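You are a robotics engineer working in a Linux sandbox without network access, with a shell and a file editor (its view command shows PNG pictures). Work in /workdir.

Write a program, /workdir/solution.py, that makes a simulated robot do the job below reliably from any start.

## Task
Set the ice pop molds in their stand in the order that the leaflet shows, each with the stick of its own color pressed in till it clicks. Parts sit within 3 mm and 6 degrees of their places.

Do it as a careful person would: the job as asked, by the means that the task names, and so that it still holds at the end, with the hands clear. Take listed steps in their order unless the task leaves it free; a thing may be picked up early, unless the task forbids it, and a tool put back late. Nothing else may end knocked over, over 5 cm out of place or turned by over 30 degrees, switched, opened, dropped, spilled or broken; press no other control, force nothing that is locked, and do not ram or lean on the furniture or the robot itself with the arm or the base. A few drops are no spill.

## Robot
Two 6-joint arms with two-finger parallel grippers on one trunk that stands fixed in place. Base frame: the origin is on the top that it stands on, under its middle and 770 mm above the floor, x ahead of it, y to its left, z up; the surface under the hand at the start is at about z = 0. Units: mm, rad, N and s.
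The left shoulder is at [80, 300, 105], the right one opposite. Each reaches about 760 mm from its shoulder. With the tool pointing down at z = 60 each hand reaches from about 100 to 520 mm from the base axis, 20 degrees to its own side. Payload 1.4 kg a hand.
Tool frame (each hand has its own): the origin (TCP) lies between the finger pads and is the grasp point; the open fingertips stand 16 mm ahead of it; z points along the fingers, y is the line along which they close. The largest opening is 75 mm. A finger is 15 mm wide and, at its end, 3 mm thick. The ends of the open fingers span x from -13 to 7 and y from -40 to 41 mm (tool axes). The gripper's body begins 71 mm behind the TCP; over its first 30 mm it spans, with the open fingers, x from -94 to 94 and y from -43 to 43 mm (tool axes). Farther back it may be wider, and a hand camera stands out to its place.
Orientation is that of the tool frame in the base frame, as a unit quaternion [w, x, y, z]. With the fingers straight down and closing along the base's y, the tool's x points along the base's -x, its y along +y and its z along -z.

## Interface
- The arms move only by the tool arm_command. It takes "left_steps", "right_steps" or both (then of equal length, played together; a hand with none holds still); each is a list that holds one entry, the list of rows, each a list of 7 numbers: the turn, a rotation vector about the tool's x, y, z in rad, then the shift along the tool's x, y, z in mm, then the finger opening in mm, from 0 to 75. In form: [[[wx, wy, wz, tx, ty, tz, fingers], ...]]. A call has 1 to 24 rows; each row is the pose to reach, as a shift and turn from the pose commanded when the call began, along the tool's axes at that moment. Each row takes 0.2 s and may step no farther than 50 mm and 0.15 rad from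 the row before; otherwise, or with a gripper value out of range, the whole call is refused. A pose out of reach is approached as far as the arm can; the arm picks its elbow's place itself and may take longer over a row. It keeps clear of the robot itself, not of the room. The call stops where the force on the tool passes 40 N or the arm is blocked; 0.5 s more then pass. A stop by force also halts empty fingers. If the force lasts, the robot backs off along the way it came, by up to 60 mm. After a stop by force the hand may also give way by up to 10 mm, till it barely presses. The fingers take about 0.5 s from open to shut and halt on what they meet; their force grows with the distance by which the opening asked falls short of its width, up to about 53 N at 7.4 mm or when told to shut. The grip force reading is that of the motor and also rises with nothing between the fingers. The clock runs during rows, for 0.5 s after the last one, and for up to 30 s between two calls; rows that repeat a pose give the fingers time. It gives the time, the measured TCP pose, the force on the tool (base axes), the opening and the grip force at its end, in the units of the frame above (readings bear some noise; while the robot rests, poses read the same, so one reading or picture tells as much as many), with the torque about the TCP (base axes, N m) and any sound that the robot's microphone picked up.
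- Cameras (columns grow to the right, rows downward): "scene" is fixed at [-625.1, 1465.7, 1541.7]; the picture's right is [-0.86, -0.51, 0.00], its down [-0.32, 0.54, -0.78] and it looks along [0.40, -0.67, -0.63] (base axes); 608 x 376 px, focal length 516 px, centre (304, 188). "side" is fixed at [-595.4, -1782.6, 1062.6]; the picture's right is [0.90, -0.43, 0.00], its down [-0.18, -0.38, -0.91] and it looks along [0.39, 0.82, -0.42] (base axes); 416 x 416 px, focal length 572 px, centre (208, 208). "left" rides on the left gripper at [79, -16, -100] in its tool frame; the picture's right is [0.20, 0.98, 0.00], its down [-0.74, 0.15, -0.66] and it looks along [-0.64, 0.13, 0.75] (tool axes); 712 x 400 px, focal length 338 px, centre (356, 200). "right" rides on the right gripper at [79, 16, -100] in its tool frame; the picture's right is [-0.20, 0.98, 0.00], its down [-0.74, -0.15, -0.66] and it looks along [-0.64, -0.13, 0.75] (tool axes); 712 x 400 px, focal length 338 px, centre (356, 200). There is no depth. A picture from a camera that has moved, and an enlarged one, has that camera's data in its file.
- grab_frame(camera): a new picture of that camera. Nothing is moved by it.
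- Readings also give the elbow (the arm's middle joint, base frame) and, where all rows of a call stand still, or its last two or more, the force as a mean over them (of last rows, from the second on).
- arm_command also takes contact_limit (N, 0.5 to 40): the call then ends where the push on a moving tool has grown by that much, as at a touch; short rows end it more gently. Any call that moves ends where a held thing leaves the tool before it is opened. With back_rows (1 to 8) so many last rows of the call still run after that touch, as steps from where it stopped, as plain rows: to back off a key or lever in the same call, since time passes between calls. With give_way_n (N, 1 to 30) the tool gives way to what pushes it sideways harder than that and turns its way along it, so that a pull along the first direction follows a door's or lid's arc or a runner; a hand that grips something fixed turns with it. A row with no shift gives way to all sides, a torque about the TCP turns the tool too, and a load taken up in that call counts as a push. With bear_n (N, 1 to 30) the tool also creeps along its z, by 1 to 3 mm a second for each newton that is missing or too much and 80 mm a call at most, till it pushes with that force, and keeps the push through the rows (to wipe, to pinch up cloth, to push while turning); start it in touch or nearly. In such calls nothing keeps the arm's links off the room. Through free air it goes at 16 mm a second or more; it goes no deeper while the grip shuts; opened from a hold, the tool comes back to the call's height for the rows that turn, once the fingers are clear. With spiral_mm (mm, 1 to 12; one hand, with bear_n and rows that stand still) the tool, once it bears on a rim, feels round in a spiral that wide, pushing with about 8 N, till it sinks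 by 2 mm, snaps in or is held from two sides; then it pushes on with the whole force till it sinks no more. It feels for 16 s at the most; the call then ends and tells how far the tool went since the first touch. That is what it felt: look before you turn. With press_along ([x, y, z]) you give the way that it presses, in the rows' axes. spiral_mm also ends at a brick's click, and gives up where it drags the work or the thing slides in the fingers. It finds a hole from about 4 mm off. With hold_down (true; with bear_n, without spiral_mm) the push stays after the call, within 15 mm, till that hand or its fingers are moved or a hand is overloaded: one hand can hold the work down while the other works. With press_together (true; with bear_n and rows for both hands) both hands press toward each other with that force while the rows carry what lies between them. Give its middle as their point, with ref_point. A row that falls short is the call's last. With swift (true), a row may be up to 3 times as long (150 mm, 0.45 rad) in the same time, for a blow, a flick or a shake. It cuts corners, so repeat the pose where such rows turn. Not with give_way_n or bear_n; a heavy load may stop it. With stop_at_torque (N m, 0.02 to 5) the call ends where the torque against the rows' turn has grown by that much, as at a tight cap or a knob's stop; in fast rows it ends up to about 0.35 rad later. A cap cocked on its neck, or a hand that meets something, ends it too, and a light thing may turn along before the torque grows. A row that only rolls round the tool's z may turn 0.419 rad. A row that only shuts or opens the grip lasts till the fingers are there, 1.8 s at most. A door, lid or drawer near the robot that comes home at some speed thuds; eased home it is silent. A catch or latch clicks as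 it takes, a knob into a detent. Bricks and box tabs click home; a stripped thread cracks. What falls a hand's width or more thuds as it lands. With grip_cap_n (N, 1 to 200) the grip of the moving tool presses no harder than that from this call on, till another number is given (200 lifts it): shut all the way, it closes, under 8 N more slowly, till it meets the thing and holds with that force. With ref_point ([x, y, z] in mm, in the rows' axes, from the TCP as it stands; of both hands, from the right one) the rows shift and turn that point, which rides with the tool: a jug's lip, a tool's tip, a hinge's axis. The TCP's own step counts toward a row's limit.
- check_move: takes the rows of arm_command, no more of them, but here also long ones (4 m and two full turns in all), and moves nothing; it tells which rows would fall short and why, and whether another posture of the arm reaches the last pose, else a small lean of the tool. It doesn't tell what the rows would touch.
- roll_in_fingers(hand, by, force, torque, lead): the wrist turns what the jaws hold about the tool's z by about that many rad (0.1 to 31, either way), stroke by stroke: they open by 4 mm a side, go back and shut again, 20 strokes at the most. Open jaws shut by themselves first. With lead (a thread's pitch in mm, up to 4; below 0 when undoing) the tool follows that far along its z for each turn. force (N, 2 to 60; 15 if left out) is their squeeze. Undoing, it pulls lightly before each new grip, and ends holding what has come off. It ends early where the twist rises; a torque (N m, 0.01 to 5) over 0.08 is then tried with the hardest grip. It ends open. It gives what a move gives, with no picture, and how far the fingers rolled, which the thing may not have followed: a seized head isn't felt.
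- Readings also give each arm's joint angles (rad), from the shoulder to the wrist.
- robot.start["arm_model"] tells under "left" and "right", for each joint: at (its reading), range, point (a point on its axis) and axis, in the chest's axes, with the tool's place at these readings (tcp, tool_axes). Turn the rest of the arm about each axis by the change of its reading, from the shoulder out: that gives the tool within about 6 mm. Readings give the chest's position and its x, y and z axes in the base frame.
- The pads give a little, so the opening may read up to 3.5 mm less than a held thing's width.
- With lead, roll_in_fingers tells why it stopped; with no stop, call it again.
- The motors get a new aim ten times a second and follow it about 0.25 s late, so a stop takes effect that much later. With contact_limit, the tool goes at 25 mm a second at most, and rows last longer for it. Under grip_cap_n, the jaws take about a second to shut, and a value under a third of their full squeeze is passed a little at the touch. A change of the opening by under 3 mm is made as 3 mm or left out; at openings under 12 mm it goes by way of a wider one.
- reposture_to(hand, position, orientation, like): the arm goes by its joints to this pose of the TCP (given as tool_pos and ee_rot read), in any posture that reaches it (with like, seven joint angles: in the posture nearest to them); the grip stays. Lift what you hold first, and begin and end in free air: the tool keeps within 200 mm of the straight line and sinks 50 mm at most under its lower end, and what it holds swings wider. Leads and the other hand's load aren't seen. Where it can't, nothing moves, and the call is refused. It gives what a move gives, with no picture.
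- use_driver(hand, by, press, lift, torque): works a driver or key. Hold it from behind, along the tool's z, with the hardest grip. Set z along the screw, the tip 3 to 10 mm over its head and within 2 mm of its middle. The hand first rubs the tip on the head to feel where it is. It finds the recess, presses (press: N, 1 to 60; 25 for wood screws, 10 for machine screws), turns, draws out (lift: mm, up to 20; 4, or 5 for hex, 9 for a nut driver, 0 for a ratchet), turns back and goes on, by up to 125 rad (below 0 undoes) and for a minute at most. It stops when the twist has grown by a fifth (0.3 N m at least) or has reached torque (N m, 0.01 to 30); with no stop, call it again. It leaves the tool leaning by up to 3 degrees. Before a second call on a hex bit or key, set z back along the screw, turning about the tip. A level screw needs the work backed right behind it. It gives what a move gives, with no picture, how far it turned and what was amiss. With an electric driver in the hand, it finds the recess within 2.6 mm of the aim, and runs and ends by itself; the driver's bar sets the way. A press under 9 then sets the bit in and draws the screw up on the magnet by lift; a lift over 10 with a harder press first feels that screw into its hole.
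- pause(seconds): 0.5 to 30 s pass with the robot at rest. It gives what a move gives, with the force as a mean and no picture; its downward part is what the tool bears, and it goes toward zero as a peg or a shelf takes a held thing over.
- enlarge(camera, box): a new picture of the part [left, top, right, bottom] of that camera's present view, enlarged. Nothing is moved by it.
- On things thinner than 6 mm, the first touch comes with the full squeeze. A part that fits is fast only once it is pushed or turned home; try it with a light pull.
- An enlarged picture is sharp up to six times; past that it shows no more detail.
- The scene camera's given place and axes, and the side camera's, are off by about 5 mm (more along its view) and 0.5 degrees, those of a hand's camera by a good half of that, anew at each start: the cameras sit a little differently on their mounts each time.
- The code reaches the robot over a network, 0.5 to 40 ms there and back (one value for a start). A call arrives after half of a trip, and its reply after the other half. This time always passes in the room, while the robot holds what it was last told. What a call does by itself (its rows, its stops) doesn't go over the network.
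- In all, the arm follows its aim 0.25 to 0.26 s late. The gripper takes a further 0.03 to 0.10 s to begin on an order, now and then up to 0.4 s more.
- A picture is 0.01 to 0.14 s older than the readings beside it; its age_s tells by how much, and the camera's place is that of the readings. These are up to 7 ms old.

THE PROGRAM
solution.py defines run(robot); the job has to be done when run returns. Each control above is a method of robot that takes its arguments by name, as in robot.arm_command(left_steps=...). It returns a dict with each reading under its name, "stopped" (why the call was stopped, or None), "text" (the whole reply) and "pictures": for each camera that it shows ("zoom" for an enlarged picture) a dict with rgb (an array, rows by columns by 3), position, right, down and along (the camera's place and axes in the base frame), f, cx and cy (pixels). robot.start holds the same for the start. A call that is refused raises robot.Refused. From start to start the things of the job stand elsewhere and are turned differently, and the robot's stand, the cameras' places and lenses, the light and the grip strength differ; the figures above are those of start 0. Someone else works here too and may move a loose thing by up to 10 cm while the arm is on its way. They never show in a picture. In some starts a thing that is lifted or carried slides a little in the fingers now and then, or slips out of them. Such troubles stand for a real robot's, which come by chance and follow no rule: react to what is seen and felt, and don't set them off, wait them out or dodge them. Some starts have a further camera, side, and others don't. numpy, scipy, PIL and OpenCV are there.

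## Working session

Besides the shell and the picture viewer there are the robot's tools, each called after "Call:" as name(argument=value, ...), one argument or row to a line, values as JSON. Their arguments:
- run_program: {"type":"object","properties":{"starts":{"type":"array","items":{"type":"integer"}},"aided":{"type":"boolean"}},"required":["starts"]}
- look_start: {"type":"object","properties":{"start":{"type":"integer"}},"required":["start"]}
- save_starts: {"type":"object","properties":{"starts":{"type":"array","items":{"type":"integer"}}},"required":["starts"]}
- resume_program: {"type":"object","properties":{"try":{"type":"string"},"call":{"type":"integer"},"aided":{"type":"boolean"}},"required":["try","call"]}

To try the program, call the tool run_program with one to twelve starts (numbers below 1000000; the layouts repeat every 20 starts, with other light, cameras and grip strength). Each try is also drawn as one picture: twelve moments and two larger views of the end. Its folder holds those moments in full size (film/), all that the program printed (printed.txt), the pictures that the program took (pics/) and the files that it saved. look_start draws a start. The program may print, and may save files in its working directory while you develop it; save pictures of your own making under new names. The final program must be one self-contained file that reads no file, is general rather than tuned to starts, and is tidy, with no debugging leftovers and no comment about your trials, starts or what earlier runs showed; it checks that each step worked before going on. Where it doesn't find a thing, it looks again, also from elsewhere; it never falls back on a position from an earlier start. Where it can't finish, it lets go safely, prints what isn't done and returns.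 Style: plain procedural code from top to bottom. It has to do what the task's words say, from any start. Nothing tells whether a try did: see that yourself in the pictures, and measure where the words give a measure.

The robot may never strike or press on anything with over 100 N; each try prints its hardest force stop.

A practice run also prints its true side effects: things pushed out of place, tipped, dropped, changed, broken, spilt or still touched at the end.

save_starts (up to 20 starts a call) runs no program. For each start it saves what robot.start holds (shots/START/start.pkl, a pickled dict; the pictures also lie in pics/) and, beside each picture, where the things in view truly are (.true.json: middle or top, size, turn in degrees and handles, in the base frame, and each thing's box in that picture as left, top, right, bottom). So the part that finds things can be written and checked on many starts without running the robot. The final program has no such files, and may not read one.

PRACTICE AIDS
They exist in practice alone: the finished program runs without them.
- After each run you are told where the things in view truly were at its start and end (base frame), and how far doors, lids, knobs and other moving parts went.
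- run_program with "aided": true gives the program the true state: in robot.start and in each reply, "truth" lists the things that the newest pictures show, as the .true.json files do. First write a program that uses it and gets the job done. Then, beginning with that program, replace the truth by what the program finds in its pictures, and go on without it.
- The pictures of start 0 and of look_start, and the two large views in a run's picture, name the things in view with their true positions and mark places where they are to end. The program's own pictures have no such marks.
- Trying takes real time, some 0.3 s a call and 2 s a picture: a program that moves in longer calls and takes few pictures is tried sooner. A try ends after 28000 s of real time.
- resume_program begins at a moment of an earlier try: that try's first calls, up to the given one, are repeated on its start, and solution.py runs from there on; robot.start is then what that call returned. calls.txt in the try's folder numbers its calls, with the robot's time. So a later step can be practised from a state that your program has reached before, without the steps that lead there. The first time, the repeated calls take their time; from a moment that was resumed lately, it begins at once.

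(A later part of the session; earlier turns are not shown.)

```bash
cd /workdir && cat src/1_base.py src/2_*.py
```

```text
"""Set ice pop molds in their stand as the leaflet shows and click each one's stick in.

The hand cameras fit outline models to what they see. One Kalman filter holds the
things' poses together with each arm's reading errors, so moves are made in true
coordinates. Poses are 4 x 4 matrices; lengths are in mm.
"""
from types import SimpleNamespace

import cv2
import numpy as np
from scipy.spatial import ConvexHull
from scipy.spatial.transform import Rotation

HANDS = {"left": 1, "right": -1}
JOINTS = [0, 1, 3, 4, 5, 6]
DEG = np.pi / 180
UP = np.array([0.0, 0.0, 1.0])

# Hue, half width of the hue band and least saturation of each colour.
COLOURS = {
    "red": (0, 7, 0.35), "orange": (23, 10, 0.64), "yellow": (48, 11, 0.4),
    "green": (108, 28, 0.2), "teal": (176, 22, 0.22), "blue": (223, 14, 0.4),
    "purple": (277, 26, 0.2), "pink": (332, 20, 0.2),
}

# A part's frame lies in the middle of its top, y along its wide side, z up.
MAT_Z = 9.0
LENGTH = {"mold": 88.0, "stick": 106.0}
STANDING_Z = {"mold": MAT_Z + 88.0, "stick": MAT_Z + 110.0}
COLLAR = 10.0
TRAY = 45.0
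PLATE_Z = MAT_Z + 86.0
HOLES = [np.array([x, y, 0.0]) for x in (30, -30) for y in (99, 33, -33, -99)]


class Trouble(Exception):
    """A step did not work out."""


# ---------------------------------------------------------------- geometry

def turn(vector):
    return cv2.Rodrigues(np.array(vector, float))[0]


def turn_vector(matrix):
    return Rotation.from_matrix(matrix).as_rotvec()


def pose(rotation=np.eye(3), place=(0, 0, 0)):
    result = np.eye(4)
    result[:3, :3], result[:3, 3] = rotation, place
    return result


def shift(x, y, z):
    return pose(place=(x, y, z))


def inverse(frame):
    return pose(frame[:3, :3].T, -frame[:3, :3].T @ frame[:3, 3])


def carried(frame, points):
    return np.asarray(points, float) @ frame[:3, :3].T + frame[:3, 3]


def nudged(frame, change):
    """The frame shifted by change[:3] and turned about its origin by change[3:]."""
    return pose(turn(change[3:]) @ frame[:3, :3], frame[:3, 3] + change[:3])


def gap(start, end):
    """The change that nudges start onto end."""
    return np.r_[end[:3, 3] - start[:3, 3], turn_vector(end[:3, :3] @ start[:3, :3].T)]


def turned_about(frame, pivot, vector):
    rotation = turn(vector)
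    return pose(rotation, pivot - rotation @ pivot) @ frame


def pointing(place, heading, tilt):
    """A tool pose whose fingers lean by tilt from straight down toward heading (degrees)."""
    down = np.diag([-1.0, 1.0, -1.0])
    return pose(turn([0, 0, heading * DEG]) @ turn([0, -tilt * DEG, 0]) @ down, place)


def lean_of(frame):
    return np.arccos(np.clip(frame[2, 2], -1, 1)) / DEG


def ring(depth, width, radius, z):
    """Corners of a rounded rectangle, counterclockwise."""
    angles = np.concatenate([np.linspace(k, k + 1, 5) for k in range(4)]) * np.pi / 2
    signs = np.repeat([(1, 1), (-1, 1), (-1, -1), (1, -1)], 5, axis=0)
    flat = signs * [depth / 2 - radius, width / 2 - radius]
    flat = flat + radius * np.c_[np.cos(angles), np.sin(angles)]
    return np.c_[flat, np.full(20, z)]


def solid(*rings):
    return np.vstack([ring(*sizes) for sizes in rings])


# Each part is a list of convex solids.
SHAPES = {
    "mold": [
        solid((27.6, 47, 8, 0), (29, 49, 8.8, -1.5), (29, 49, 8.8, -COLLAR)),
        solid((24, 42.6, 7.7, -COLLAR), (17.7, 34.7, 4.6, -88)),
    ],
    "stick": [
        solid((8.8, 17.6, 4, 0), (12.2, 22, 4.4, -3), (12.2, 22, 4.4, -25), (11, 17, 3, -41)),
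        solid((32, 52, 8.4, -36.7), (33, 53, 8.9, -38), (33, 53, 8.9, -41), (22, 42, 6, -TRAY)),
        solid((4, 11.7, 1, -TRAY), (4, 11.7, 1, -102), (3, 7, 1, -106)),
    ],
}
STAND_BOX = solid((120.6, 288.4, 6.5, 0), (120.6, 288.4, 6.5, MAT_Z - PLATE_Z))


def finger_solids(opening):
    """Both fingers as convex solids in the tool frame."""
    sections = [
        [(back, 0, z), (front, 0, z), (outer, thick, z), (back, 2, z)]
        for z, back, front, outer, thick in (
            (14.4, -5.3, 6.7, 6.7, 2.6), (-12.7, -26, 7, 7, 7.2),
            (-50.1, -48.8, 9, 2.4, 27), (-69, -60, 7.3, 7.3, 30.5))
    ]
    pieces = [np.vstack(sections[:2]), np.vstack(sections[1:])]
    return [(piece + [0, opening / 2, 0]) * [1, side, 1] for side in (1, -1) for piece in pieces]


# ---------------------------------------------------------------- the arms and their errors

# Per arm: joint offsets, joint sag per N m, shift and turn of its foot, and of its camera.
ARM_SPREAD = np.r_[
    np.array([0.7, 0.7, 0.8, 2.5, 2.0, 2.5, 0.01, 0.07, 0.15, 0.2, 0.2, 0.01]) * DEG,
    15, 7, 8, 0.5 * DEG, DEG, 0.5 * DEG, 0.3, 0.3, 0.3, [0.35 * DEG] * 3]
ARM_SAG = np.array([0, 0.04, 0, 0.3, 0.25, 0]) * DEG
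LINK_KG = np.array([1.3, 1.0, 0.4, 0.4, 0.7])
PLAY = np.r_[[0.6] * 3, [0.22 * DEG] * 3]
# Room kept at both ends of each joint's range; an arm at full stretch is read poorly.
JOINT_MARGIN = np.array([[0.05, 0.05, 0.55, 0.05, 0.05, 0.05], [-0.05] * 6]).T


def picture_pose(picture):
    axes = np.array([picture["right"], picture["down"], picture["along"]]).T
    return pose(Rotation.from_matrix(axes).as_matrix(), picture["position"])


def read_pose(reply, hand):
    rotation = Rotation.from_quat(np.roll(reply[hand + "_ee_rot"], -1))
    return pose(rotation.as_matrix(), reply[hand + "_tool_pos"])


def new_arm(start, hand, first_index):
    model = start["arm_model"][hand]
    chest = pose(np.array(start["chest axes"]).T, start["chest position"])
    axes = np.array(model["axis"])[JOINTS] @ chest[:3, :3].T
    tool_axes = Rotation.from_matrix(np.array(model["tool_axes"]).T).as_matrix()
    stated_mount = inverse(read_pose(start, hand)) @ picture_pose(start["pictures"][hand])
    return SimpleNamespace(
        hand=hand, side=HANDS[hand], rest=np.array(model["at"])[JOINTS],
        limits=np.array(model["range"])[JOINTS] + JOINT_MARGIN,
        axes=axes / np.linalg.norm(axes, axis=1)[:, None],
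        points=carried(chest, np.array(model["point"])[JOINTS]),
        tool=chest @ pose(tool_axes, model["tcp"]),
        stated_mount=stated_mount, mount=stated_mount,
        errors=np.r_[np.zeros(6), ARM_SAG, np.zeros(12)],
        index=np.arange(first_index, first_index + 24),
        opening=75.0, held=None, aim=None, parked=False)


def chain(arm, angles):
    """The tool pose at these joint angles, with each joint's axis and a point on it."""
    rotation, place, axes, points = np.eye(3), np.zeros(3), [], []
    for axis, point, angle in zip(arm.axes, arm.points, angles - arm.rest):
        axes.append(rotation @ axis)
        points.append(rotation @ point + place)
        rotation = rotation @ turn(axis * angle)
        place = points[-1] - rotation @ point
    return pose(rotation, place) @ arm.tool, np.array(axes), np.array(points)


def gravity_torques(tool, axes, points):
    middles = np.array([(points[1] + points[2]) / 2, (points[2] + points[3]) / 2,
                        points[4], points[5], carried(tool, (-40, 0, -100))])
    beyond = np.triu(np.ones((6, 5)), -1) * LINK_KG
    levers = beyond @ middles - beyond.sum(1)[:, None] * points
    return (axes * np.cross(levers, -9.81e-3 * UP)).sum(1)


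def true_tool(arm, angles, errors):
    torques = gravity_torques(*chain(arm, angles))
    tool = chain(arm, angles + errors[:6] + errors[6:12] * torques)[0]
    return shift(*errors[12:15]) @ turned_about(tool, arm.points[0], errors[15:18])


def true_mount(arm, errors):
    return pose(turn(errors[21:]), errors[18:21]) @ arm.mount


def camera_slopes(arm, angles):
    """How the camera's pose changes with each of the arm's errors."""
    tool, axes, points = chain(arm, angles)
    place = (tool @ arm.mount)[:3, 3]
    joints = np.c_[np.cross(axes, place - points), axes].T
    foot = np.eye(6)
    foot[:3, 3:] = np.cross(np.eye(3), place - points[0]).T
    sag = joints * gravity_torques(tool, axes, points)
    mount = np.kron(np.eye(2), tool[:3, :3])
    mount[:3, 3:] = np.cross(tool[:3, :3].T, place - tool[:3, 3]).T
    return np.c_[joints, sag, foot, mount]


def solve_joints(arm, goal, errors=None):
    """Joint readings that give this pose as read or, with errors, in truth; None if none do."""
    angles = arm.rest.copy()
    offset = goal[:3, 3] - arm.points[0]
    angles[0] = np.arctan2(offset[1], offset[0]) * arm.axes[0, 2]
    wanted = goal
    for _ in range(1 if errors is None else 3):
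        for _ in range(25):
            tool, axes, points = chain(arm, angles)
            miss = gap(tool, wanted) * [1, 1, 1, 200, 200, 200]
            if np.abs(miss).max() < 0.02:
                break
            slopes = np.c_[np.cross(axes, tool[:3, 3] - points), 200 * axes].T
            step = np.linalg.solve(slopes.T @ slopes + np.eye(6), slopes.T @ miss)
            angles += step * min(1, 0.4 / np.abs(step).max())
        else:
            return None
        if errors is not None:
            wanted = tool @ inverse(true_tool(arm, angles, errors)) @ goal
    return angles


def reach(arm, goal, room=0.0):
    """Joint readings for a true pose, or None where that leaves a joint too little room."""
    angles = solve_joints(arm, goal, arm.errors)
    if angles is None:
        return None
    inside = np.minimum(angles - arm.limits[:, 0], arm.limits[:, 1] - angles)
    return angles if inside.min() > room else None


def lean_to_reach(arm, goal, pivot, most=40):
    """The goal leaned away from the shoulder about pivot, no more than it takes to reach it."""
    outward = (goal[:3, 3] - arm.points[0]) * [1, 1, 0]
    axis = np.cross(outward, UP) / np.linalg.norm(outward)
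    for lean in np.arange(0, most + 0.1, 1.5):
        leaned = turned_about(goal, pivot, axis * lean * DEG)
        if reach(arm, leaned) is not None:
            return leaned
    return None


def joint_readings(job, arm, as_read=None):
    angles = solve_joints(arm, read_pose(job.reply, arm.hand) if as_read is None else as_read)
    return np.array(job.reply[arm.hand + "_joint angles"])[JOINTS] if angles is None else angles


def tool_now(job, arm):
    return true_tool(arm, joint_readings(job, arm), arm.errors)
```

```bash
cd /workdir && cat src/3_see.py
```

```text
# ---------------------------------------------------------------- outlines in pictures

def balanced(rgb):
    """The picture with its colour cast taken out, judged by its greyish parts."""
    image = rgb.astype(np.float32)
    pixels = image[::4, ::4].reshape(-1, 3)
    pixels = pixels[(pixels.max(1) > 30) & (pixels.max(1) < 245)]
    gains = np.ones(3, np.float32)
    for limit in (0.25, 0.15, 0.1):
        scaled = pixels * gains
        grey = pixels[np.ptp(scaled, axis=1) < limit * scaled.max(1)]
        if len(grey) > 200:
            gains = np.median(grey.mean(1, keepdims=True) / grey, axis=0)
    return np.minimum(image * gains, 255)


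def new_view(picture, camera, mount, opening):
    """A picture prepared for measuring: colour maps, and a mask of the hand's own fingers."""
    image = balanced(picture["rgb"])
    smooth = cv2.GaussianBlur(image, (0, 0), 0.6)
    hue, saturation, value = cv2.split(cv2.cvtColor(smooth / 255, cv2.COLOR_RGB2HSV))
    lit = np.clip(saturation * value / 0.04 - 1, 0, 1)
    maps = {}
    for colour, (middle, width, least) in COLOURS.items():
        in_band = np.clip((width + 2 - np.abs((hue - middle + 180) % 360 - 180)) / 4, 0, 1)
        maps[colour] = in_band * np.clip((saturation - least) / 0.12 + 0.5, 0, 1) * lit
    view = SimpleNamespace(
        image=image, maps=maps, hue=hue, saturation=saturation, value=value,
        grey=np.log(smooth.min(2) + 20), camera=camera, focal=picture["f"],
        centre=np.array([picture["cx"], picture["cy"]]) - 0.5,
        hidden=np.zeros(hue.shape, np.uint8))
    view.coloured = cv2.dilate((sum(maps.values()) > 0.5).astype(np.uint8), np.ones((5, 5)))
    paint(view.hidden, [hull_of(view, mount, piece) for piece in finger_solids(opening)], 2)
    view.hidden[330:] = 1
    return view


def depths(camera, points):
    return (points - camera[:3, 3]) @ camera[:3, 2]


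def project(view, camera, points):
    local = (points - camera[:3, 3]) @ camera[:3, :3]
    return local[..., :2] / np.maximum(local[..., 2:], 5) * view.focal + view.centre


def ray(view, pixel):
    return view.camera[:3, :3] @ np.r_[(np.array(pixel) - view.centre) / view.focal, 1]


def hull_of(view, camera, points):
    return cv2.convexHull(project(view, camera, points).astype(np.float32))[:, 0]


def paint(mask, hulls, rim=0):
    for hull in hulls:
        corners = np.round(np.clip(hull, -3000, 3000) * 8).astype(np.int32)
        cv2.fillConvexPoly(mask, corners, 1, shift=3)
        if rim:
            cv2.polylines(mask, [corners], True, 1, 2 * rim + 1, shift=3)
    return mask


def sample(image, pixels):
    pixels = pixels.astype(np.float32)
    return cv2.remap(image, pixels[..., 0], pixels[..., 1], cv2.INTER_LINEAR,
                     borderMode=cv2.BORDER_REPLICATE)


def in_sight(mask, pixels):
    """Which pixels lie in the picture and off the mask."""
    limits = np.array(mask.shape[::-1]) - 5
    inside = ((pixels > 4) & (pixels < limits)).all(1)
    columns, rows = np.round(pixels[inside]).astype(int).T
    inside[inside] = mask[rows, columns] == 0
    return inside


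def beyond_hull(hull, pixels):
    """How far pixels lie outside a convex outline (below zero inside)."""
    sides = np.roll(hull, -1, axis=0) - hull
    normals = sides[:, ::-1] * [1, -1] / (np.linalg.norm(sides, axis=1)[:, None] + 1e-9)
    return (pixels @ normals.T - (hull * normals).sum(1)).max(1)


def outline(view, camera, corners, step=4.0):
    """Points along a convex solid's outline, with their pixels and outward normals."""
    flat = project(view, camera, corners)
    first = cv2.convexHull(flat.astype(np.float32), returnPoints=False).ravel()
    second = np.roll(first, -1)
    sides = flat[second] - flat[first]
    lengths = np.linalg.norm(sides, axis=1) + 1e-9
    ends = np.cumsum(lengths)
    along = np.arange(step / 2, min(ends[-1], 5000), step)
    side = np.searchsorted(ends, along)
    share = 1 - (ends[side] - along) / lengths[side]
    near, far = (np.maximum(depths(camera, corners[end[side]]), 5) for end in (first, second))
    weight = (share * near / (share * near + (1 - share) * far))[:, None]
    points = corners[first[side]] * (1 - weight) + corners[second[side]] * weight
    normals = sides[side][:, ::-1] * [1, -1] / lengths[side, None]
    return points, flat[first[side]] + sides[side] * share[:, None], normals


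def silhouette(view, camera, solids, others=()):
    """The outline of several solids together, less what runs inside the other hulls."""
    hulls = [hull_of(view, camera, piece) for piece in solids]
    pieces = []
    for k, piece in enumerate(solids):
        points, pixels, normals = outline(view, camera, piece)
        keep = np.ones(len(points), bool)
        for hull in hulls[:k] + hulls[k + 1:] + list(others):
            keep &= beyond_hull(hull, pixels) > 1.5
        pieces.append((points[keep], pixels[keep], normals[keep]))
    return [np.concatenate(column) for column in zip(*pieces)]


def profiles(image, pixels, normals, span):
    steps = np.arange(-span, span + 0.5)
    return sample(image, pixels[:, None] + steps[:, None] * normals[:, None])


def peak(values, index):
    """Where each row peaks near its index, to a fraction of a step."""
    rows = np.arange(len(values))
    before, at, after = (values[rows, index + k] for k in (-1, 0, 1))
    bend = np.minimum(before - 2 * at + after, -1e-6)
    return index + np.clip(0.5 * (before - after) / bend, -0.7, 0.7)


def colour_edges(view, colour, pixels, normals, span):
    """How far along each normal the colour ends, and whether it clearly does."""
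    member = profiles(view.maps[colour], pixels, normals, span + 4)
    three = (member[:, :-2] + member[:, 1:-1] + member[:, 2:]) / 3
    drop = three[:, 1:-5] - three[:, 5:-1]
    best = np.argmax(drop * (1 - 0.3 * np.linspace(-1, 1, 2 * span + 1) ** 2), axis=1)
    shades = profiles(view.image, pixels, normals, span + 3)
    contrast = np.linalg.norm(shades[:, 2:] - shades[:, :-2], axis=2)
    rows = np.arange(len(pixels))
    sharpest = best + 1 + np.argmax(contrast[rows[:, None], best[:, None] + [1, 2, 3]], axis=1)
    return peak(contrast, sharpest) - span - 2, drop[rows, best] > 0.35


def shade_edges(grey, pixels, normals, span):
    """How far along each normal the picture turns darker, and whether it clearly does."""
    shades = profiles(grey, pixels, normals, span + 2)
    drop = shades[:, :-2] - shades[:, 2:]
    score = np.minimum(drop, 0.3 + 0.2 * drop)[:, 1:-1]
    best = 1 + np.argmax(score * (1 - 0.5 * np.linspace(-1, 1, 2 * span + 1) ** 2), axis=1)
    return peak(drop, best) - span - 1, drop[np.arange(len(pixels)), best] > 0.08


def edge_slopes(view, camera, points, normals, origin):
    """How far outline points move along their normals as their body is nudged about origin."""
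    local = (points - camera[:3, 3]) @ camera[:3, :3]
    slopes = np.c_[normals, -(normals * local[:, :2]).sum(1) / local[:, 2]]
    slopes = slopes * (view.focal / local[:, 2:]) @ camera[:3, :3].T
    return np.c_[slopes, np.cross(points - origin, slopes)]


def edge_weights(offsets, clear, span):
    """Robust weights; a wide search is trusted less."""
    return clear / (1 + (offsets / max(0.8, span / 3)) ** 2) / max(1.5, span / 3) ** 2


def agreeing(view, camera, points, offsets, clear):
    """Which outline points have their edge within a millimetre."""
    return clear & (np.abs(offsets) < np.maximum(1.6, view.focal / depths(camera, points)))


def fit_body(views, start, spread, edges_in, spans):
    """Fit one body's pose to its edges; spread is the covariance of the start's error."""
    change = np.zeros(6)
    for span in spans:
        frame, gain, pull, agreed = nudged(start, change), np.zeros((6, 6)), np.zeros(6), []
        for view in views:
            points, normals, offsets, clear = edges_in(view, frame, span)
            agreed += list(agreeing(view, view.camera, points, offsets, clear))
            slopes = edge_slopes(view, view.camera, points, normals, frame[:3, 3])
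            weighted = slopes.T * edge_weights(offsets, clear, span)
            gain, pull = gain + weighted @ slopes, pull + weighted @ offsets
        change = np.linalg.solve(np.eye(6) + spread @ gain, spread @ (pull + gain @ change))
    return sum(agreed) / max(len(agreed), 20 * len(views)), nudged(start, change)


NO_EDGES = np.zeros((0, 3)), np.zeros((0, 2)), np.zeros(0), np.zeros(0, bool)


def calibrate_mount(arm, picture, opening):
    """Find where the camera truly sits from the outline of the open fingers."""
    view = new_view(picture, arm.mount, arm.mount, opening)
    dark = np.log(cv2.GaussianBlur(view.image.max(2), (0, 0), 0.6) + 60)

    def edges_in(view, frame, span):
        solids = [carried(frame, piece) for piece in finger_solids(opening)]
        points, pixels, normals = silhouette(view, view.camera, solids)
        keep = pixels[:, 1] < 265
        offsets, clear = shade_edges(-dark, pixels[keep], normals[keep], span)
        return points[keep], normals[keep], offsets, clear

    spread = np.diag(np.r_[[3.0] * 3, [0.15 * DEG] * 3] ** 2)
    spans = (24, 20, 16, 12, 9, 6, 4, 3, 3)
    share, fingers = fit_body([view], np.eye(4), spread, edges_in, spans)
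    if share > 0.6:
        arm.mount = inverse(fingers) @ arm.mount
    return share > 0.6


def stand_outline(view, camera, frame):
    """Edge points of the plate and its holes; the normals point off the plate's face."""
    rims = [outline(view, camera, carried(frame, STAND_BOX[:20]), 5.0)]
    if depths(camera, carried(frame, STAND_BOX[:20])).min() < 10:
        corners = carried(frame, STAND_BOX[:20])
        sides = np.roll(corners, -1, axis=0) - corners
        long = np.flatnonzero(np.linalg.norm(sides, axis=1) > 50)
        points = np.vstack([corners[k] + np.linspace(0, 1, 60)[:, None] * sides[k] for k in long])
        ahead = np.repeat(sides[long], 60, axis=0) * 0.001
        keep = depths(camera, points) > 30
        pixels = project(view, camera, points[keep])
        along = project(view, camera, (points + ahead)[keep]) - pixels
        normals = along[:, ::-1] * [-1, 1] / np.linalg.norm(along, axis=1)[:, None]
        rims = [(points[keep], pixels, normals)]
    for hole in HOLES:
        lips = [carried(frame, hole + ring(*sizes))
                for sizes in ((24.2, 43.6, 7.8, -0.9), (26, 45.4, 8.7, 0))]
        if depths(camera, lips[0]).min() > 30:
            for lip, other in (lips, lips[::-1]):
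                points, pixels, normals = outline(view, camera, lip)
                keep = beyond_hull(hull_of(view, camera, other), pixels) < 0
                rims.append((points[keep], pixels[keep], -normals[keep]))
    return [np.concatenate(column) for column in zip(*rims)]


def stand_edges(view, camera, frame, span, hidden):
    points, pixels, normals = stand_outline(view, camera, frame)
    keep = in_sight(hidden | view.coloured, pixels) & (depths(camera, points) < 420)
    if not keep.any():
        return NO_EDGES
    return points[keep], normals[keep], *shade_edges(view.grey, pixels[keep], normals[keep], span)


def behind_stand(job, camera, points):
    """Which points the stand hides, or blurs with their mirror image in its plate."""
    if "stand" not in job.things:
        return np.zeros(len(points), bool)
    to_stand = inverse(job.things["stand"])
    starts = carried(to_stand, points)
    ways = carried(to_stand, camera[:3, 3]) - starts + 1e-9
    low, high = (STAND_BOX.min(0) - starts) / ways, (STAND_BOX.max(0) + 2 * UP - starts) / ways
    enter, leave = np.minimum(low, high).max(1), np.maximum(low, high).min(1)
    return (enter < leave) & (leave > 0) & (enter < 1)


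def shown_solids(name, frame, in_hand=False):
    """A part's solids, without the blade of a stick that stands in something."""
    solids = SHAPES[name[1]]
    if name[1] == "stick" and not in_hand and lean_of(frame) < 30:
        solids = solids[:2]
    return [carried(frame, piece) for piece in solids]


def part_edges(job, view, camera, name, frame, span, hidden, others=(), in_hand=False):
    solids = shown_solids(name, frame, in_hand)
    if depths(camera, np.vstack(solids)).min() < 20:
        return NO_EDGES
    points, pixels, normals = silhouette(view, camera, solids, others)
    keep = in_sight(hidden, pixels)
    if not in_hand:
        keep &= ~behind_stand(job, camera, points)
    if name[1] == "stick":
        keep &= depths(frame, points) < -2.5  # The handle's top glares.
    if not keep.any():
        return NO_EDGES
    points, pixels, normals = points[keep], pixels[keep], normals[keep]
    offsets, clear = colour_edges(view, name[0], pixels, normals, span)
    clear &= in_sight(hidden, pixels + normals * offsets[:, None])
    return points, normals, offsets, clear


def part_hulls(view, camera, name, frame, in_hand=False):
    return [hull_of(view, camera, piece) for piece in shown_solids(name, frame, in_hand)
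            if depths(camera, piece).min() > 10]
```

```bash
cd /workdir && cat src/4_map.py
```

```text
# ---------------------------------------------------------------- the map of things

NAMES = ["stand"] + [(colour, kind) for kind in SHAPES for colour in COLOURS]
STATES = 48 + 6 * len(NAMES)
WIDE = (26, 22, 17, 12, 8, 5, 3, 3)


def new_job(robot):
    arms = {hand: new_arm(robot.start, hand, 24 * k) for k, hand in enumerate(HANDS)}
    covariance = np.diag(np.r_[ARM_SPREAD, ARM_SPREAD, np.zeros(STATES - 48)] ** 2)
    return SimpleNamespace(
        robot=robot, reply=robot.start, arms=arms, covariance=covariance, things={}, rails=[],
        last_seen={}, readings=[], order=None, done=set(), snaps=0)


def spread_of(across, up, lean, spin):
    return np.diag(np.array([across, across, up, lean * DEG, lean * DEG, spin * DEG]) ** 2)


def index_of(name):
    return 48 + 6 * NAMES.index(name) + np.arange(6)


def remember(job, name, frame, spread):
    """Put a thing on the map, forgetting what was known of it."""
    index = index_of(name)
    job.covariance[index] = job.covariance[:, index] = 0
    job.covariance[np.ix_(index, index)] = spread
    job.things[name] = frame


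def remember_on(job, name, frame, base, spread):
    """Put a thing on the map that rests on another and shares its errors."""
    remember(job, name, frame, spread)
    link = np.eye(STATES)
    link[np.ix_(index_of(name), index_of(base))] = np.eye(6)
    lever = frame[:3, 3] - job.things[base][:3, 3]
    link[np.ix_(index_of(name)[:3], index_of(base)[3:])] = np.cross(np.eye(3), lever).T
    job.covariance = link @ job.covariance @ link.T


def forget(job, name):
    job.last_seen[name] = job.things.pop(name)[:3, 3]


def twin_of(name):
    return name[0], "stick" if name[1] == "mold" else "mold"


def measure_things(job, view, camera, frames, span):
    """The edges of all mapped things in the view, nearer ones hiding those behind."""
    distance = {name: np.linalg.norm(frame[:3, 3] - camera[:3, 3])
                for name, frame in frames.items() if name != "stand"}
    hulls = {name: part_hulls(view, camera, name, frames[name]) for name in distance}
    hidden, edges = view.hidden.copy(), {}
    for name in sorted(distance, key=distance.get):
        twin = hulls.get(twin_of(name), ())
        if distance[name] < 400 and hulls[name]:
            edges[name] = part_edges(job, view, camera, name, frames[name], span, hidden, twin)
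        paint(hidden, hulls[name], 2)
    if "stand" in frames:
        edges["stand"] = stand_edges(view, camera, frames["stand"], span, view.hidden)
    return {name: found for name, found in edges.items() if len(found[0]) >= 8}


def fit_map(job, arm, view, spans, ignored):
    """Fit the camera and all mapped things to a view together; the map stays as it is."""
    prior = np.zeros((STATES + 6, STATES + 6))
    prior[:STATES, :STATES], prior[STATES:, STATES:] = job.covariance, np.diag(PLAY ** 2)
    to_camera = np.zeros((6, STATES + 6))
    to_camera[:, arm.index], to_camera[:, STATES:] = camera_slopes(arm, view.angles), np.eye(6)
    change = np.zeros(STATES + 6)
    for span in (*spans, None):
        errors = arm.errors + change[arm.index]
        camera = true_tool(arm, view.angles, errors) @ true_mount(arm, errors)
        camera = nudged(camera, change[STATES:])
        frames = {name: nudged(frame, change[index_of(name)]) for name, frame in job.things.items()}
        edges = measure_things(job, view, camera, frames, span or 3)
        if span is None:
            break
        gain, pull = np.zeros_like(prior), np.zeros(STATES + 6)
        for name, (points, normals, offsets, clear) in edges.items():
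            if name not in ignored:
                slopes = -edge_slopes(view, camera, points, normals, camera[:3, 3]) @ to_camera
                slopes[:, index_of(name)] = edge_slopes(
                    view, camera, points, normals, frames[name][:3, 3])
                weighted = slopes.T * edge_weights(offsets, clear, span)
                gain += weighted @ slopes
                pull += weighted @ offsets
        posterior = np.linalg.solve(np.eye(STATES + 6) + prior @ gain, prior)
        change = posterior @ (pull + gain @ change)
    seen = {name: (agreeing(view, camera, points, offsets, clear).mean(), len(points))
            for name, (points, _, offsets, clear) in edges.items()}
    return SimpleNamespace(errors=errors, camera=camera, frames=frames, seen=seen, change=change,
                           covariance=(posterior + posterior.T)[:STATES, :STATES] / 2)


def fits(name, share):
    return share > (0.4 if name == "stand" else 0.55)


def track(job, arm, view, spans=(10, 7, 5, 3, 3)):
    """Update the map from a view. Things that don't match their outline don't count."""
    fit = fit_map(job, arm, view, spans, ())
    misfits = [name for name, (share, _) in fit.seen.items() if not fits(name, share)]
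    if misfits:
        fit = fit_map(job, arm, view, spans, misfits)
    job.covariance = fit.covariance
    for other in job.arms.values():
        other.errors = other.errors + fit.change[other.index]
    job.things = fit.frames
    view.camera, view.seen = fit.camera, fit.seen


def confirmed(view, name, least=25):
    share, count = view.seen.get(name, (0, 0))
    return count >= least and fits(name, share)


def missed(view, name):
    """Whether a thing should show well in the view, and doesn't."""
    share, count = view.seen.get(name, (0, 0))
    return count >= 50 and share < 0.25


def take_view(job, arm):
    picture = job.robot.grab_frame(camera=arm.hand)["pictures"][arm.hand]
    angles = joint_readings(job, arm, picture_pose(picture) @ inverse(arm.stated_mount))
    mount = true_mount(arm, arm.errors)
    camera = true_tool(arm, angles, arm.errors) @ mount
    view = new_view(picture, camera, mount, job.reply[arm.hand + "_gripper_width"])
    view.angles, view.seen, view.mount = angles, {}, mount
    if arm.held is not None:
        view.fingers = view.hidden.copy()
        paint(view.hidden, part_hulls(view, mount, arm.held.name, arm.held.pose, True), 4)
    return view


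# ---------------------------------------------------------------- finding things

MIDDLE = np.array([0.0, 0.0, -35.0])
SCALE = 3  # Shapes are matched in pictures this many times smaller.


def shrunk(image):
    return cv2.blur(image.astype(np.float32), (SCALE, SCALE))[::SCALE, ::SCALE]


def colour_patches(job, view, name):
    """Patches of a part's colour that its twin doesn't explain, and where it could show at all."""
    covered, twin = view.hidden.copy(), twin_of(name)
    if twin in job.things:
        paint(covered, part_hulls(view, view.camera, twin, job.things[twin]), 3)
    other_colours = sum(view.maps[colour] for colour in COLOURS if colour != name[0]) > 0.5
    free = ((view.maps[name[0]] > 0.5) & (covered == 0)).astype(np.uint8)
    count, labels, stats, middles = cv2.connectedComponentsWithStats(
        cv2.morphologyEx(free, cv2.MORPH_CLOSE, np.ones((7, 7))))
    areas = stats[:, cv2.CC_STAT_AREA]
    patches = [(shrunk(labels == label), middles[label])
               for label in 1 + np.argsort(-areas[1:])[:3] if areas[label] > 300]
    return patches, shrunk((covered == 0) * (1 - 0.7 * other_colours))


def slide_outline(view, name, frame, patch, visible, slack=10):
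    """Slide a part's outline over a patch; gives the best overlap and its middle's pixel then."""
    hulls = part_hulls(view, view.camera, name, frame)
    pixel = project(view, view.camera, carried(frame, MIDDLE))
    if len(hulls) < 2 or np.ptp(np.vstack(hulls), axis=0).max() > 600:
        return 0.0, pixel
    corner = np.floor(np.vstack(hulls).min(0) / SCALE).astype(int)
    size = np.ceil(np.vstack(hulls).max(0) / SCALE).astype(int) - corner + 1
    stencil = paint(np.zeros(size[::-1], np.uint8), [hull / SCALE - corner for hull in hulls])
    window = np.float32([[1, 0, slack - corner[0]], [0, 1, slack - corner[1]]])
    covered, shown = (
        cv2.matchTemplate(cv2.warpAffine(image, window, tuple(size + 2 * slack)),
                          stencil.astype(np.float32), cv2.TM_CCORR) for image in (patch, visible))
    overlap = covered / (shown + patch.sum() - covered + 0.1 * (stencil.sum() - shown) + 1)
    row, column = np.unravel_index(np.argmax(overlap), overlap.shape)
    return overlap[row, column], pixel + SCALE * (np.array([column, row]) - slack)


def point_at_height(view, pixel, height):
    way = ray(view, pixel)
    distance = np.clip((height - view.camera[2, 3]) / min(way[2], -1e-3), 40, 700)
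    return view.camera[:3, 3] + distance * way


def standing_pose(job, view, name):
    """The pose in which a standing part best covers a patch of its colour, or None."""
    patches, visible = colour_patches(job, view, name)
    height, best = STANDING_Z[name[1]], (0.55, None)
    for patch, middle in patches:
        for spin in np.arange(-90, 90, 30) * DEG:
            overlap, pixel = 1.0, middle
            for _ in range(3):
                place = point_at_height(view, pixel, height + MIDDLE[2])
                frame = pose(turn(spin * UP), (*place[:2], height))
                if overlap < 0.3 or np.linalg.norm(place - view.camera[:3, 3]) > 380:
                    break
                overlap, pixel = slide_outline(view, name, frame, patch, visible)
            else:
                best = max(best, (overlap, frame), key=lambda match: match[0])
    return best[1]


def update_parts(job, arm, view):
    """Map the parts that stand elsewhere than known, drop those that are gone; True if any."""
    held = arm.held and arm.held.name
    doubted = [name for name in NAMES[1:]
               if name not in job.done and name != held and not confirmed(view, name, 8)]
    gone = [name for name in doubted if missed(view, name)]
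    trial = SimpleNamespace(things=dict(job.things), covariance=job.covariance.copy())
    found, spans = {}, (14, 12, 10, 8, 6, 4, 3)
    for name in doubted:
        frame = standing_pose(job, view, name)
        if frame is not None:
            found[name] = frame, spread_of(20, 0.3, 0.1 if name[1] == "mold" else 1, 15)
            remember(trial, name, *found[name])
    seen = fit_map(trial, arm, view, spans, ()).seen if found else {}
    added = [name for name in found if name in seen and seen[name][0] > 0.65 and seen[name][1] > 25]
    for name in gone:
        forget(job, name)
    for name in added:
        remember(job, name, *found[name])
    if added:
        track(job, arm, view, (*spans, 3))
    return bool(added or gone)


def meeting_point(views, pixels):
    """Where the rays through these pixels come closest to each other."""
    ways = [ray(view, pixel) for view, pixel in zip(views, pixels)]
    flats = [np.eye(3) - np.outer(way, way) / (way @ way) for way in ways]
    places = [flat @ view.camera[:3, 3] for flat, view in zip(flats, views)]
    return np.linalg.solve(sum(flats) + 1e-9 * np.eye(3), sum(places))


def all_attitudes():
    for lean in np.arange(0, 181, 22.5) * DEG:
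        for heading in np.linspace(0, 2 * np.pi, max(1, round(16 * np.sin(lean))), endpoint=False):
            for spin in np.arange(0, 180, 30) * DEG:
                yield turn(heading * UP) @ turn([0, lean, 0]) @ turn(spin * UP)


def free_pose(job, views, name, spot):
    """The pose of a part that lies near spot in any attitude, from several views, or None."""
    used, masks, pixels = [], [], []
    for view in views:
        patches, visible = colour_patches(job, view, name)
        patches = [(patch, pixel) for patch, pixel in patches if np.linalg.norm(
            np.cross(ray(view, pixel), spot - view.camera[:3, 3])) < 80]
        if patches:
            used.append(view)
            masks.append((sum(patch for patch, _ in patches), visible))
            pixels.append(patches[0][1])
    if len(used) < 2:
        return None

    def matched(rotation, middle):
        frame = pose(rotation, middle - rotation @ MIDDLE)
        overlaps, slid = zip(*(slide_outline(view, name, frame, *mask)
                               for view, mask in zip(used, masks)))
        return np.mean(overlaps), rotation, meeting_point(used, slid)

    def edges_in(view, frame, span):
        return part_edges(job, view, view.camera, name, frame, span, view.blocked)

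    middle = meeting_point(used, pixels)
    matches = [matched(rotation, middle) for rotation in all_attitudes()]
    matches = [matched(*match[1:]) for match in sorted(matches, key=lambda match: -match[0])[:40]]
    for view in used:
        view.blocked = view.hidden.copy()
        for other, frame in job.things.items():
            if other != "stand" and (other == twin_of(name) or depths(
                    view.camera, carried(frame, MIDDLE)) < depths(view.camera, middle) + 10):
                paint(view.blocked, part_hulls(view, view.camera, other, frame), 2)
    fitted = []
    for _, rotation, middle in sorted(matches, key=lambda match: -match[0])[:10]:
        share, frame = fit_body(used, pose(rotation, middle - rotation @ MIDDLE),
                                spread_of(8, 8, 12, 12), edges_in, (12, 12, 9, 9, 6, 6, 4, 3, 3))
        overlap = np.mean([slide_outline(view, name, frame, *mask, 0)[0]
                           for view, mask in zip(used, masks)])
        fitted.append((share, overlap, frame))
    share, overlap, frame = max(fitted, key=lambda fit: fit[0] + fit[1])
    DBG(job, None, 'free', share=share, overlap=overlap, views=len(used), pose=fmt(frame), mid=carried(frame, (0, 0, -LENGTH[name[1]] / 2)), lean=lean_of(frame), truth=tru(job.reply, name))
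    return frame if share > 0.55 and overlap > 0.5 else None


def find_stand(views):
    """Search the views, laid flat at the plate's height, for the pattern of its edges."""
    cell, origin = 2.0, np.array([60.0, -400.0])
    grid = np.stack(np.meshgrid(np.arange(270), np.arange(400), indexing="ij"), axis=2)
    floor = np.dstack([origin + cell * grid, np.full(grid.shape[:2], PLATE_Z)])
    slopes = np.zeros((*grid.shape[:2], 2), np.float32)
    for view in views:
        pixels = project(view, view.camera, floor)
        usable = in_sight(view.hidden | view.coloured, pixels.reshape(-1, 2)).reshape(grid.shape[:2])
        usable &= (depths(view.camera, floor) > 30) & (depths(view.camera, floor) < 400)
        flat = cv2.GaussianBlur(sample(view.grey, pixels), (0, 0), 1.0)
        change = np.dstack(np.gradient(flat))
        usable = cv2.erode(usable.astype(np.uint8), np.ones((3, 3)))
        slopes += change / (np.linalg.norm(change, axis=2) + 0.05)[..., None] * usable[..., None]
    slopes = cv2.GaussianBlur(slopes, (0, 0), 1.0)
    best = -np.inf, None
    for spin in np.arange(-90, 90, 2) * DEG:
        rotation, stencil = turn([0, 0, spin]), np.zeros((165, 165), np.uint8)
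        paint(stencil, [(STAND_BOX[:20] @ rotation.T)[:, 1::-1] / cell + 82])
        holes = [((hole + ring(24, 44, 8, 0)) @ rotation.T)[:, 1::-1] / cell + 82 for hole in HOLES]
        stencil = stencil - paint(np.zeros_like(stencil), holes)
        pattern = np.dstack(np.gradient(stencil.astype(np.float32)))
        scores = cv2.matchTemplate(slopes, pattern, cv2.TM_CCORR)
        corner = np.array(np.unravel_index(np.argmax(scores), scores.shape))
        if scores.max() > best[0]:
            best = scores.max(), pose(rotation, (*(origin + cell * (corner + 82)), PLATE_Z))
    return best[1]
```

```bash
cd /workdir && cat src/5_move.py src/6_survey.py
```

```text
# ---------------------------------------------------------------- moving

def skin(corners, spacing=7.0):
    """Points on the edges and across the faces of a convex solid."""
    pairs = corners[ConvexHull(corners, qhull_options="QJ").simplices]
    points = [np.linspace(a, b, 2 + int(np.linalg.norm(b - a) / spacing))
              for triangle in pairs for a, b in zip(triangle, np.roll(triangle, 1, axis=0))]
    points = np.vstack([corners, *points])
    return points[np.unique(np.round(points / (spacing / 2)), axis=0, return_index=True)[1]]


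def block(low, high):
    return np.array(np.meshgrid(*zip(low, high)), float).reshape(3, -1).T


FINGER_SKIN = np.vstack([skin(piece) for piece in finger_solids(0)[:2]])
BODY_SKIN = np.vstack([skin(block((-94, -43, -101), (60, 43, -71)), 20),
                       skin(block((62, -34, -125), (98, 34, -86)), 14)])
RAIL = block((-15, -40, MAT_Z - STANDING_Z["stick"]), (15, 40, -73))  # Under a standing stick.
PART_SKINS = {kind: np.vstack([skin(piece) for piece in solids]) for kind, solids in SHAPES.items()}


def hand_points(opening):
    finger = FINGER_SKIN + [0, opening / 2, 0]
    return np.vstack([finger, finger * [1, -1, 1], BODY_SKIN])


def load_points(arm):
    """Points of the hand and of what it holds, in the tool frame."""
    points = hand_points(arm.opening if arm.held is None else arm.held.width)
    if arm.held is None:
        return points
    return np.vstack([points, carried(arm.held.pose, PART_SKINS[arm.held.name[1]])])


def clearance(job, points, ignored=None):
    """The least distance of the points from the mat, the sticks' rails and the mapped things."""
    least = points[:, 2].min() - MAT_Z
    points = points[points[:, 2] < 200]
    obstacles = [(frame, [RAIL]) for frame in job.rails]
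    obstacles += [(frame, [STAND_BOX] if name == "stand" else SHAPES[name[1]])
                  for name, frame in job.things.items() if name != ignored]
    for frame, solids in obstacles if len(points) else ():
        local = carried(inverse(frame), points)
        for piece in solids:
            outside = np.maximum(np.maximum(piece.min(0) - local, local - piece.max(0)), 0)
            least = min(least, np.sqrt((outside ** 2).sum(1).min()))
    return least


def tip_of(arm):
    """The leading point of the hand or of what it holds, in the tool frame."""
    if arm.held is None:
        return np.array([0.0, 0.0, 15.0])
    return carried(arm.held.pose, (0, 0, -LENGTH[arm.held.name[1]]))


def between(start, end, pivot, step=30.0):
    """Poses after start up to end, along which the tool's point pivot runs straight."""
    way, twist = carried(end, pivot) - carried(start, pivot), gap(start, end)[3:]
    length = np.linalg.norm(way) + np.linalg.norm(twist) * np.linalg.norm(pivot)
    count = int(max(length / step, np.linalg.norm(twist) / 0.11)) + 1
    return [shift(*(share * way)) @ turned_about(start, carried(start, pivot), share * twist)
            for share in np.arange(1, count + 1) / count]


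def rows_from(arm, start, path):
    """The rows that lead from the joint readings start through those of the path."""
    steps = [inverse(chain(arm, start)[0]) @ chain(arm, angles)[0] for angles in path]
    return np.array([[*turn_vector(step[:3, :3]), *step[:3, 3], arm.opening]
                     for step in steps]).tolist()


def send(job, arm, rows, **options):
    """Run rows; False if the arm was stopped or fell short."""
    arm.parked = False
    try:
        job.reply = job.robot.arm_command(**{arm.hand + "_steps": [rows]}, **options)
    except job.robot.Refused as refusal:
        raise Trouble(f"a move was refused: {refusal}")
    job.snaps += "snap" in str(job.reply.get("heard"))
    went = not job.reply["stopped"] and "out of reach" not in job.reply["text"]
    if not went:
        arm.aim = None
    if arm.held is not None and (finger_gap(job, arm) < arm.held.width - 7
                                 or "left the tool" in str(job.reply["stopped"])):
        job.last_seen[arm.held.name] = (tool_now(job, arm) @ arm.held.pose)[:3, 3]
        arm.held = None
        raise Trouble("it slipped out of the fingers")
    return went


def finger_gap(job, arm):
    return job.reply[arm.hand + "_gripper_width"]


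def run_path(job, arm, path, start=None):
    """Go through joint readings; False if the arm was stopped or fell short.

    Without a start the rows count from the arm as it is read, which makes up for its lag.
    """
    steps = [joint_readings(job, arm) if start is None else start]
    for angles in path:
        way = gap(chain(arm, steps[-1])[0], chain(arm, angles)[0])
        count = int(max(np.linalg.norm(way[:3]) / 40, np.linalg.norm(way[3:]) / 0.12)) + 1
        steps += list(np.linspace(steps[-1], angles, count + 1)[1:])
    for first in range(0, len(steps) - 1, 24):
        piece = steps[first + 1:first + 25]
        if not send(job, arm, rows_from(arm, steps[first], piece)):
            return False
        arm.aim = piece[-1]
    return True


def straight_path(arm, poses, step):
    """Joint readings along straight lines through true poses."""
    if any(frame is None for frame in poses):
        raise Trouble("a pose is out of reach")
    path = [solve_joints(arm, frame, arm.errors) for start, end in zip(poses, poses[1:])
            for frame in between(start, end, tip_of(arm), step)]
    if any(angles is None for angles in path):
        raise Trouble("a pose is out of reach")
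    return path


def move(job, arm, *goals, step=30.0):
    return run_path(job, arm, straight_path(arm, [tool_now(job, arm), *goals], step))


def relax(job, arm):
    """Take the arm's aim back to where it stands, so that it pushes on nothing."""
    if arm.aim is not None:
        run_path(job, arm, np.linspace(arm.aim, joint_readings(job, arm), 3)[1:], arm.aim)


def settle(job, arm, goal, within=0.8):
    """Make up for the joints' friction till the tip is at its goal."""
    for _ in range(5):
        now = tool_now(job, arm)
        miss = np.linalg.norm(carried(goal, tip_of(arm)) - carried(now, tip_of(arm)))
        if miss < within and np.linalg.norm(gap(now, goal)[3:]) < DEG:
            break
        if not move(job, arm, goal):
            raise Trouble("the hand was stopped")


def set_fingers(job, arm, opening, **options):
    arm.opening = opening
    send(job, arm, [[0, 0, 0, 0, 0, 0, opening]], **options)


def raised(arm, frame, height=0):
    """The pose with its tip at this height or above, leaned outward if reach asks for it."""
    frame = shift(0, 0, max(0, height - carried(frame, tip_of(arm))[2])) @ frame
    return lean_to_reach(arm, frame, carried(frame, tip_of(arm)))


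def backed(frame, distance):
    """The pose moved level toward the camera's side, from where it shows what lay under it."""
    way = frame[:3, 0] * [1, 1, 0]
    return shift(*(distance * way / np.linalg.norm(way))) @ frame


def way_across(arm, start, end):
    """Joint readings along a straight line or, where that leaves a joint's range, by the joints."""
    path = [reach(arm, frame, -0.04) for frame in [start] + between(start, end, tip_of(arm), 15)]
    if any(angles is None for angles in path):
        return list(np.linspace(path[0], path[-1], 31))
    return path


def travel(job, arm, goal):
    """Go up, across and down to the goal, high enough to clear all things."""
    if goal is None:
        raise Trouble("a pose is out of reach")
    start, points = tool_now(job, arm), load_points(arm)
    tips = np.array([carried(frame, tip_of(arm)) for frame in (start, goal)])
    lowest = max(tips[:, 2].min(), 110 if np.ptp(tips[:, :2], axis=0).max() > 60 else 0)
    for height in np.arange(lowest, max(lowest, 200) + 1, 10):
        up, down = (raised(arm, frame, height) for frame in (start, goal))
        if up is None or down is None:
            break
        across = way_across(arm, up, down)
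        tools = [true_tool(arm, angles, arm.errors) for angles in across]
        if all(clearance(job, carried(tool, points)) > 12 for tool in tools):
            path = (straight_path(arm, [start, up], 25) + across[2:-1:2] + across[-1:]
                    + straight_path(arm, [down, goal], 25))
            if not run_path(job, arm, path):
                raise Trouble("the hand was stopped on its way")
            return
    raise Trouble("there is no free way")


def robot_agrees(job, arm, *goals):
    """Ask the robot whether its arm can take these poses without meeting its own body."""
    path = [None if goal is None else reach(arm, goal, -0.04) for goal in goals]
    if any(angles is None for angles in path):
        return False
    rows = rows_from(arm, joint_readings(job, arm), path)
    try:
        return "fall short" not in job.robot.check_move(**{arm.hand + "_steps": [rows]})["text"]
    except job.robot.Refused:
        return False


def park(job, arm):
    if not arm.parked:
        travel(job, arm, raised(arm, pointing((290, arm.side * 320, 195), 0, 20)))
        arm.parked = True


def take_turn(job, arm):
    """Clear the middle for this arm."""
    for other in job.arms.values():
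        if other is not arm:
            park(job, other)


def nearest_arms(job, place):
    return sorted(job.arms.values(), key=lambda arm: np.linalg.norm(arm.points[0] - place))
# ---------------------------------------------------------------- the leaflet

def leaflet_blobs(job, view):
    """Colour blobs that are no mapped part: colour, direction (right, up) and angular size."""
    covered = view.hidden.copy()
    for name, frame in job.things.items():
        if name != "stand":
            paint(covered, part_hulls(view, view.camera, name, frame), 2)
    blobs = []
    for colour in COLOURS:
        mask = ((view.maps[colour] > 0.5) & (covered == 0)).astype(np.uint8)
        for contour in cv2.findContours(mask, cv2.RETR_EXTERNAL, cv2.CHAIN_APPROX_NONE)[0]:
            if 30 < cv2.contourArea(contour) < 4000:
                ways = np.c_[(contour[:, 0] - view.centre) / view.focal, np.ones(len(contour))]
                ways = ways @ view.camera[:3, :3].T
                if ways[:, 0].min() > 0.2:
                    flat = np.c_[-ways[:, 1], ways[:, 2]] / ways[:, :1]
                    moments = cv2.moments(cv2.convexHull(1000 * flat.astype(np.float32)))
                    middle = np.array([moments["m10"], moments["m01"]]) / moments["m00"]
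                    blobs.append((colour, middle, np.sqrt(moments["m00"])))
    return blobs


def read_leaflet(job, view):
    """The colours of the leaflet's plan from above, hole by hole, or None."""
    blobs = leaflet_blobs(job, view)
    if len(blobs) < 8:
        return None
    colours, middles, sizes = (np.array(column) for column in zip(*blobs))
    cells = np.array([(column, row) for row in range(2) for column in range(4)], float)
    best = 0.1, None
    for middle, size in zip(middles, sizes):
        steps = middles - middle
        near = steps[np.abs(np.linalg.norm(steps, axis=1) / size - 1.8) < 0.9]
        for right in near[near[:, 0] > np.abs(near[:, 1])]:
            for down in near[-near[:, 1] > np.abs(near[:, 0])]:
                expected = middle + (cells - [1, 0]) @ [right, down]
                chosen = np.linalg.norm(expected[:, None] - middles, axis=2).argmin(1)
                if len(set(colours[chosen])) < 8:
                    continue
                plane = cv2.findHomography(cells, middles[chosen])[0]
                if plane is not None:
                    fitted = cv2.perspectiveTransform(cells[None], plane)[0]
                    miss = np.abs(fitted - middles[chosen]).max() / size
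                    miss += 0.2 * np.abs(np.diff(np.log(sizes[chosen]).reshape(2, 4))).max()
                    if miss < best[0]:
                        best = miss, [str(colour) for colour in colours[chosen]]
    return best[1]


# ---------------------------------------------------------------- looking round

# Tool poses to look from, for the left hand: x, y, z, heading and tilt.
LOOKOUTS = [(300, 300, 195, 0, 15), (215, 300, 190, 0, 12), (270, 380, 190, -10, 18),
            (290, 330, 185, -55, 22), (270, 140, 200, -60, 20), (270, 60, 195, -15, 20)]
# Further ones, for what may have fallen beside the others.
BYWAYS = [(230, 190, 195, -75, 20), (250, 30, 200, -80, 28), (220, 220, 190, 60, 15),
          (330, 370, 190, 55, 18), (370, 200, 195, 0, 20)]
WORK_AREA = np.array([(110, -560), (490, 560)])


def look(job, arm, spans=(12, 9, 6, 4, 3, 3)):
    view = take_view(job, arm)
    track(job, arm, view, spans)
    return view


def lookout(arm, x, y, z, heading, tilt):
    return raised(arm, pointing((x, arm.side * y, z), arm.side * heading, tilt))


def add_stand(job, arm, views):
    """Map the stand, and with it the parts that are seated in it."""
    remember(job, "stand", find_stand(views), spread_of(10, 0.5, 0.1, 3))
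    share, count = fit_map(job, arm, views[-1], WIDE, ()).seen.get("stand", (0, 0))
    if share < 0.6 or count < 100:
        del job.things["stand"]
        return
    track(job, arm, views[-1], WIDE)
    for name in NAMES[1:]:
        if name in job.done:
            remember_seated(job, name)


def survey(job, arm, lookouts):
    """Map what this hand's camera finds on its side and in the middle, and read the leaflet."""
    views = []
    for place in lookouts:
        travel(job, arm, lookout(arm, *place))
        views.append(take_view(job, arm))
        if "stand" not in job.things and place[1] < 200:
            add_stand(job, arm, views)
        track(job, arm, views[-1], WIDE)
        update_parts(job, arm, views[-1])
        order = read_leaflet(job, views[-1])
        if order:
            job.readings.append(tuple(order))
        DBG(job, arm, 'survey', view=views[-1], n=len(job.things))


def views_of(job, arm, spot):
    """Look at a spot from up to three sides."""
    outward = spot - arm.points[0]
    views = []
    for aside in (-45, 45, 0, -85, 85):
        heading = np.arctan2(outward[1], outward[0]) / DEG + aside
        goal = raised(arm, backed(pointing((*spot[:2], 190), heading, 12), 70))
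        if len(views) < 3 and robot_agrees(job, arm, goal):
            travel(job, arm, goal)
            views.append(look(job, arm))
            update_parts(job, arm, views[-1])
            DBG(job, arm, 'close', view=views[-1], spot=spot)
    return views


def examine(job, name, spot):
    """Find a part near a spot, however it lies."""
    arm = nearest_arms(job, spot)[0]
    take_turn(job, arm)
    views = views_of(job, arm, spot)
    frame = None if name in job.things else free_pose(job, views, name, spot)
    if frame is not None:
        remember(job, name, frame, spread_of(1.5, 1.5, 2, 2))
    return views


def sightings(job, view, name):
    """Spots in the work area where a patch of the part's colour shows."""
    spots = [point_at_height(view, pixel, 50) for _, pixel in colour_patches(job, view, name)[0]]
    return [spot for spot in spots if (np.clip(spot[:2], *WORK_AREA) == spot[:2]).all()]


def search(job, name):
    """Look for a part where it was last seen, then everywhere."""
    tried = [job.last_seen[name]] if name in job.last_seen else []
    views = examine(job, name, tried[0]) if tried else []
    arms = nearest_arms(job, job.last_seen.get(name, np.zeros(3)))
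    stops = [(arm, place) for arm in arms for place in LOOKOUTS + BYWAYS]
    while name not in job.things:
        spots = [spot for view in views for spot in sightings(job, view, name)
                 if all(np.linalg.norm((spot - other)[:2]) > 45 for other in tried)]
        if spots and len(tried) < 12:
            tried.append(spots[0])
            examine(job, name, spots[0])
        elif stops:
            arm, place = stops.pop(0)
            if robot_agrees(job, arm, lookout(arm, *place)):
                take_turn(job, arm)
                travel(job, arm, lookout(arm, *place))
                views = [look(job, arm)]
                update_parts(job, arm, views[0])
                DBG(job, arm, 'search', view=views[0], truth=tru(job.reply, name))
        else:
            raise Trouble("it can't be found")


def search_stand(job, arm):
    for name in ["stand", *job.done]:
        job.things.pop(name, None)
    for lookouts in (LOOKOUTS[3:], BYWAYS[:2] + LOOKOUTS[::-1]):
        if "stand" not in job.things:
            survey(job, arm, lookouts)
    if "stand" not in job.things:
        raise Trouble("the stand can't be found")
```

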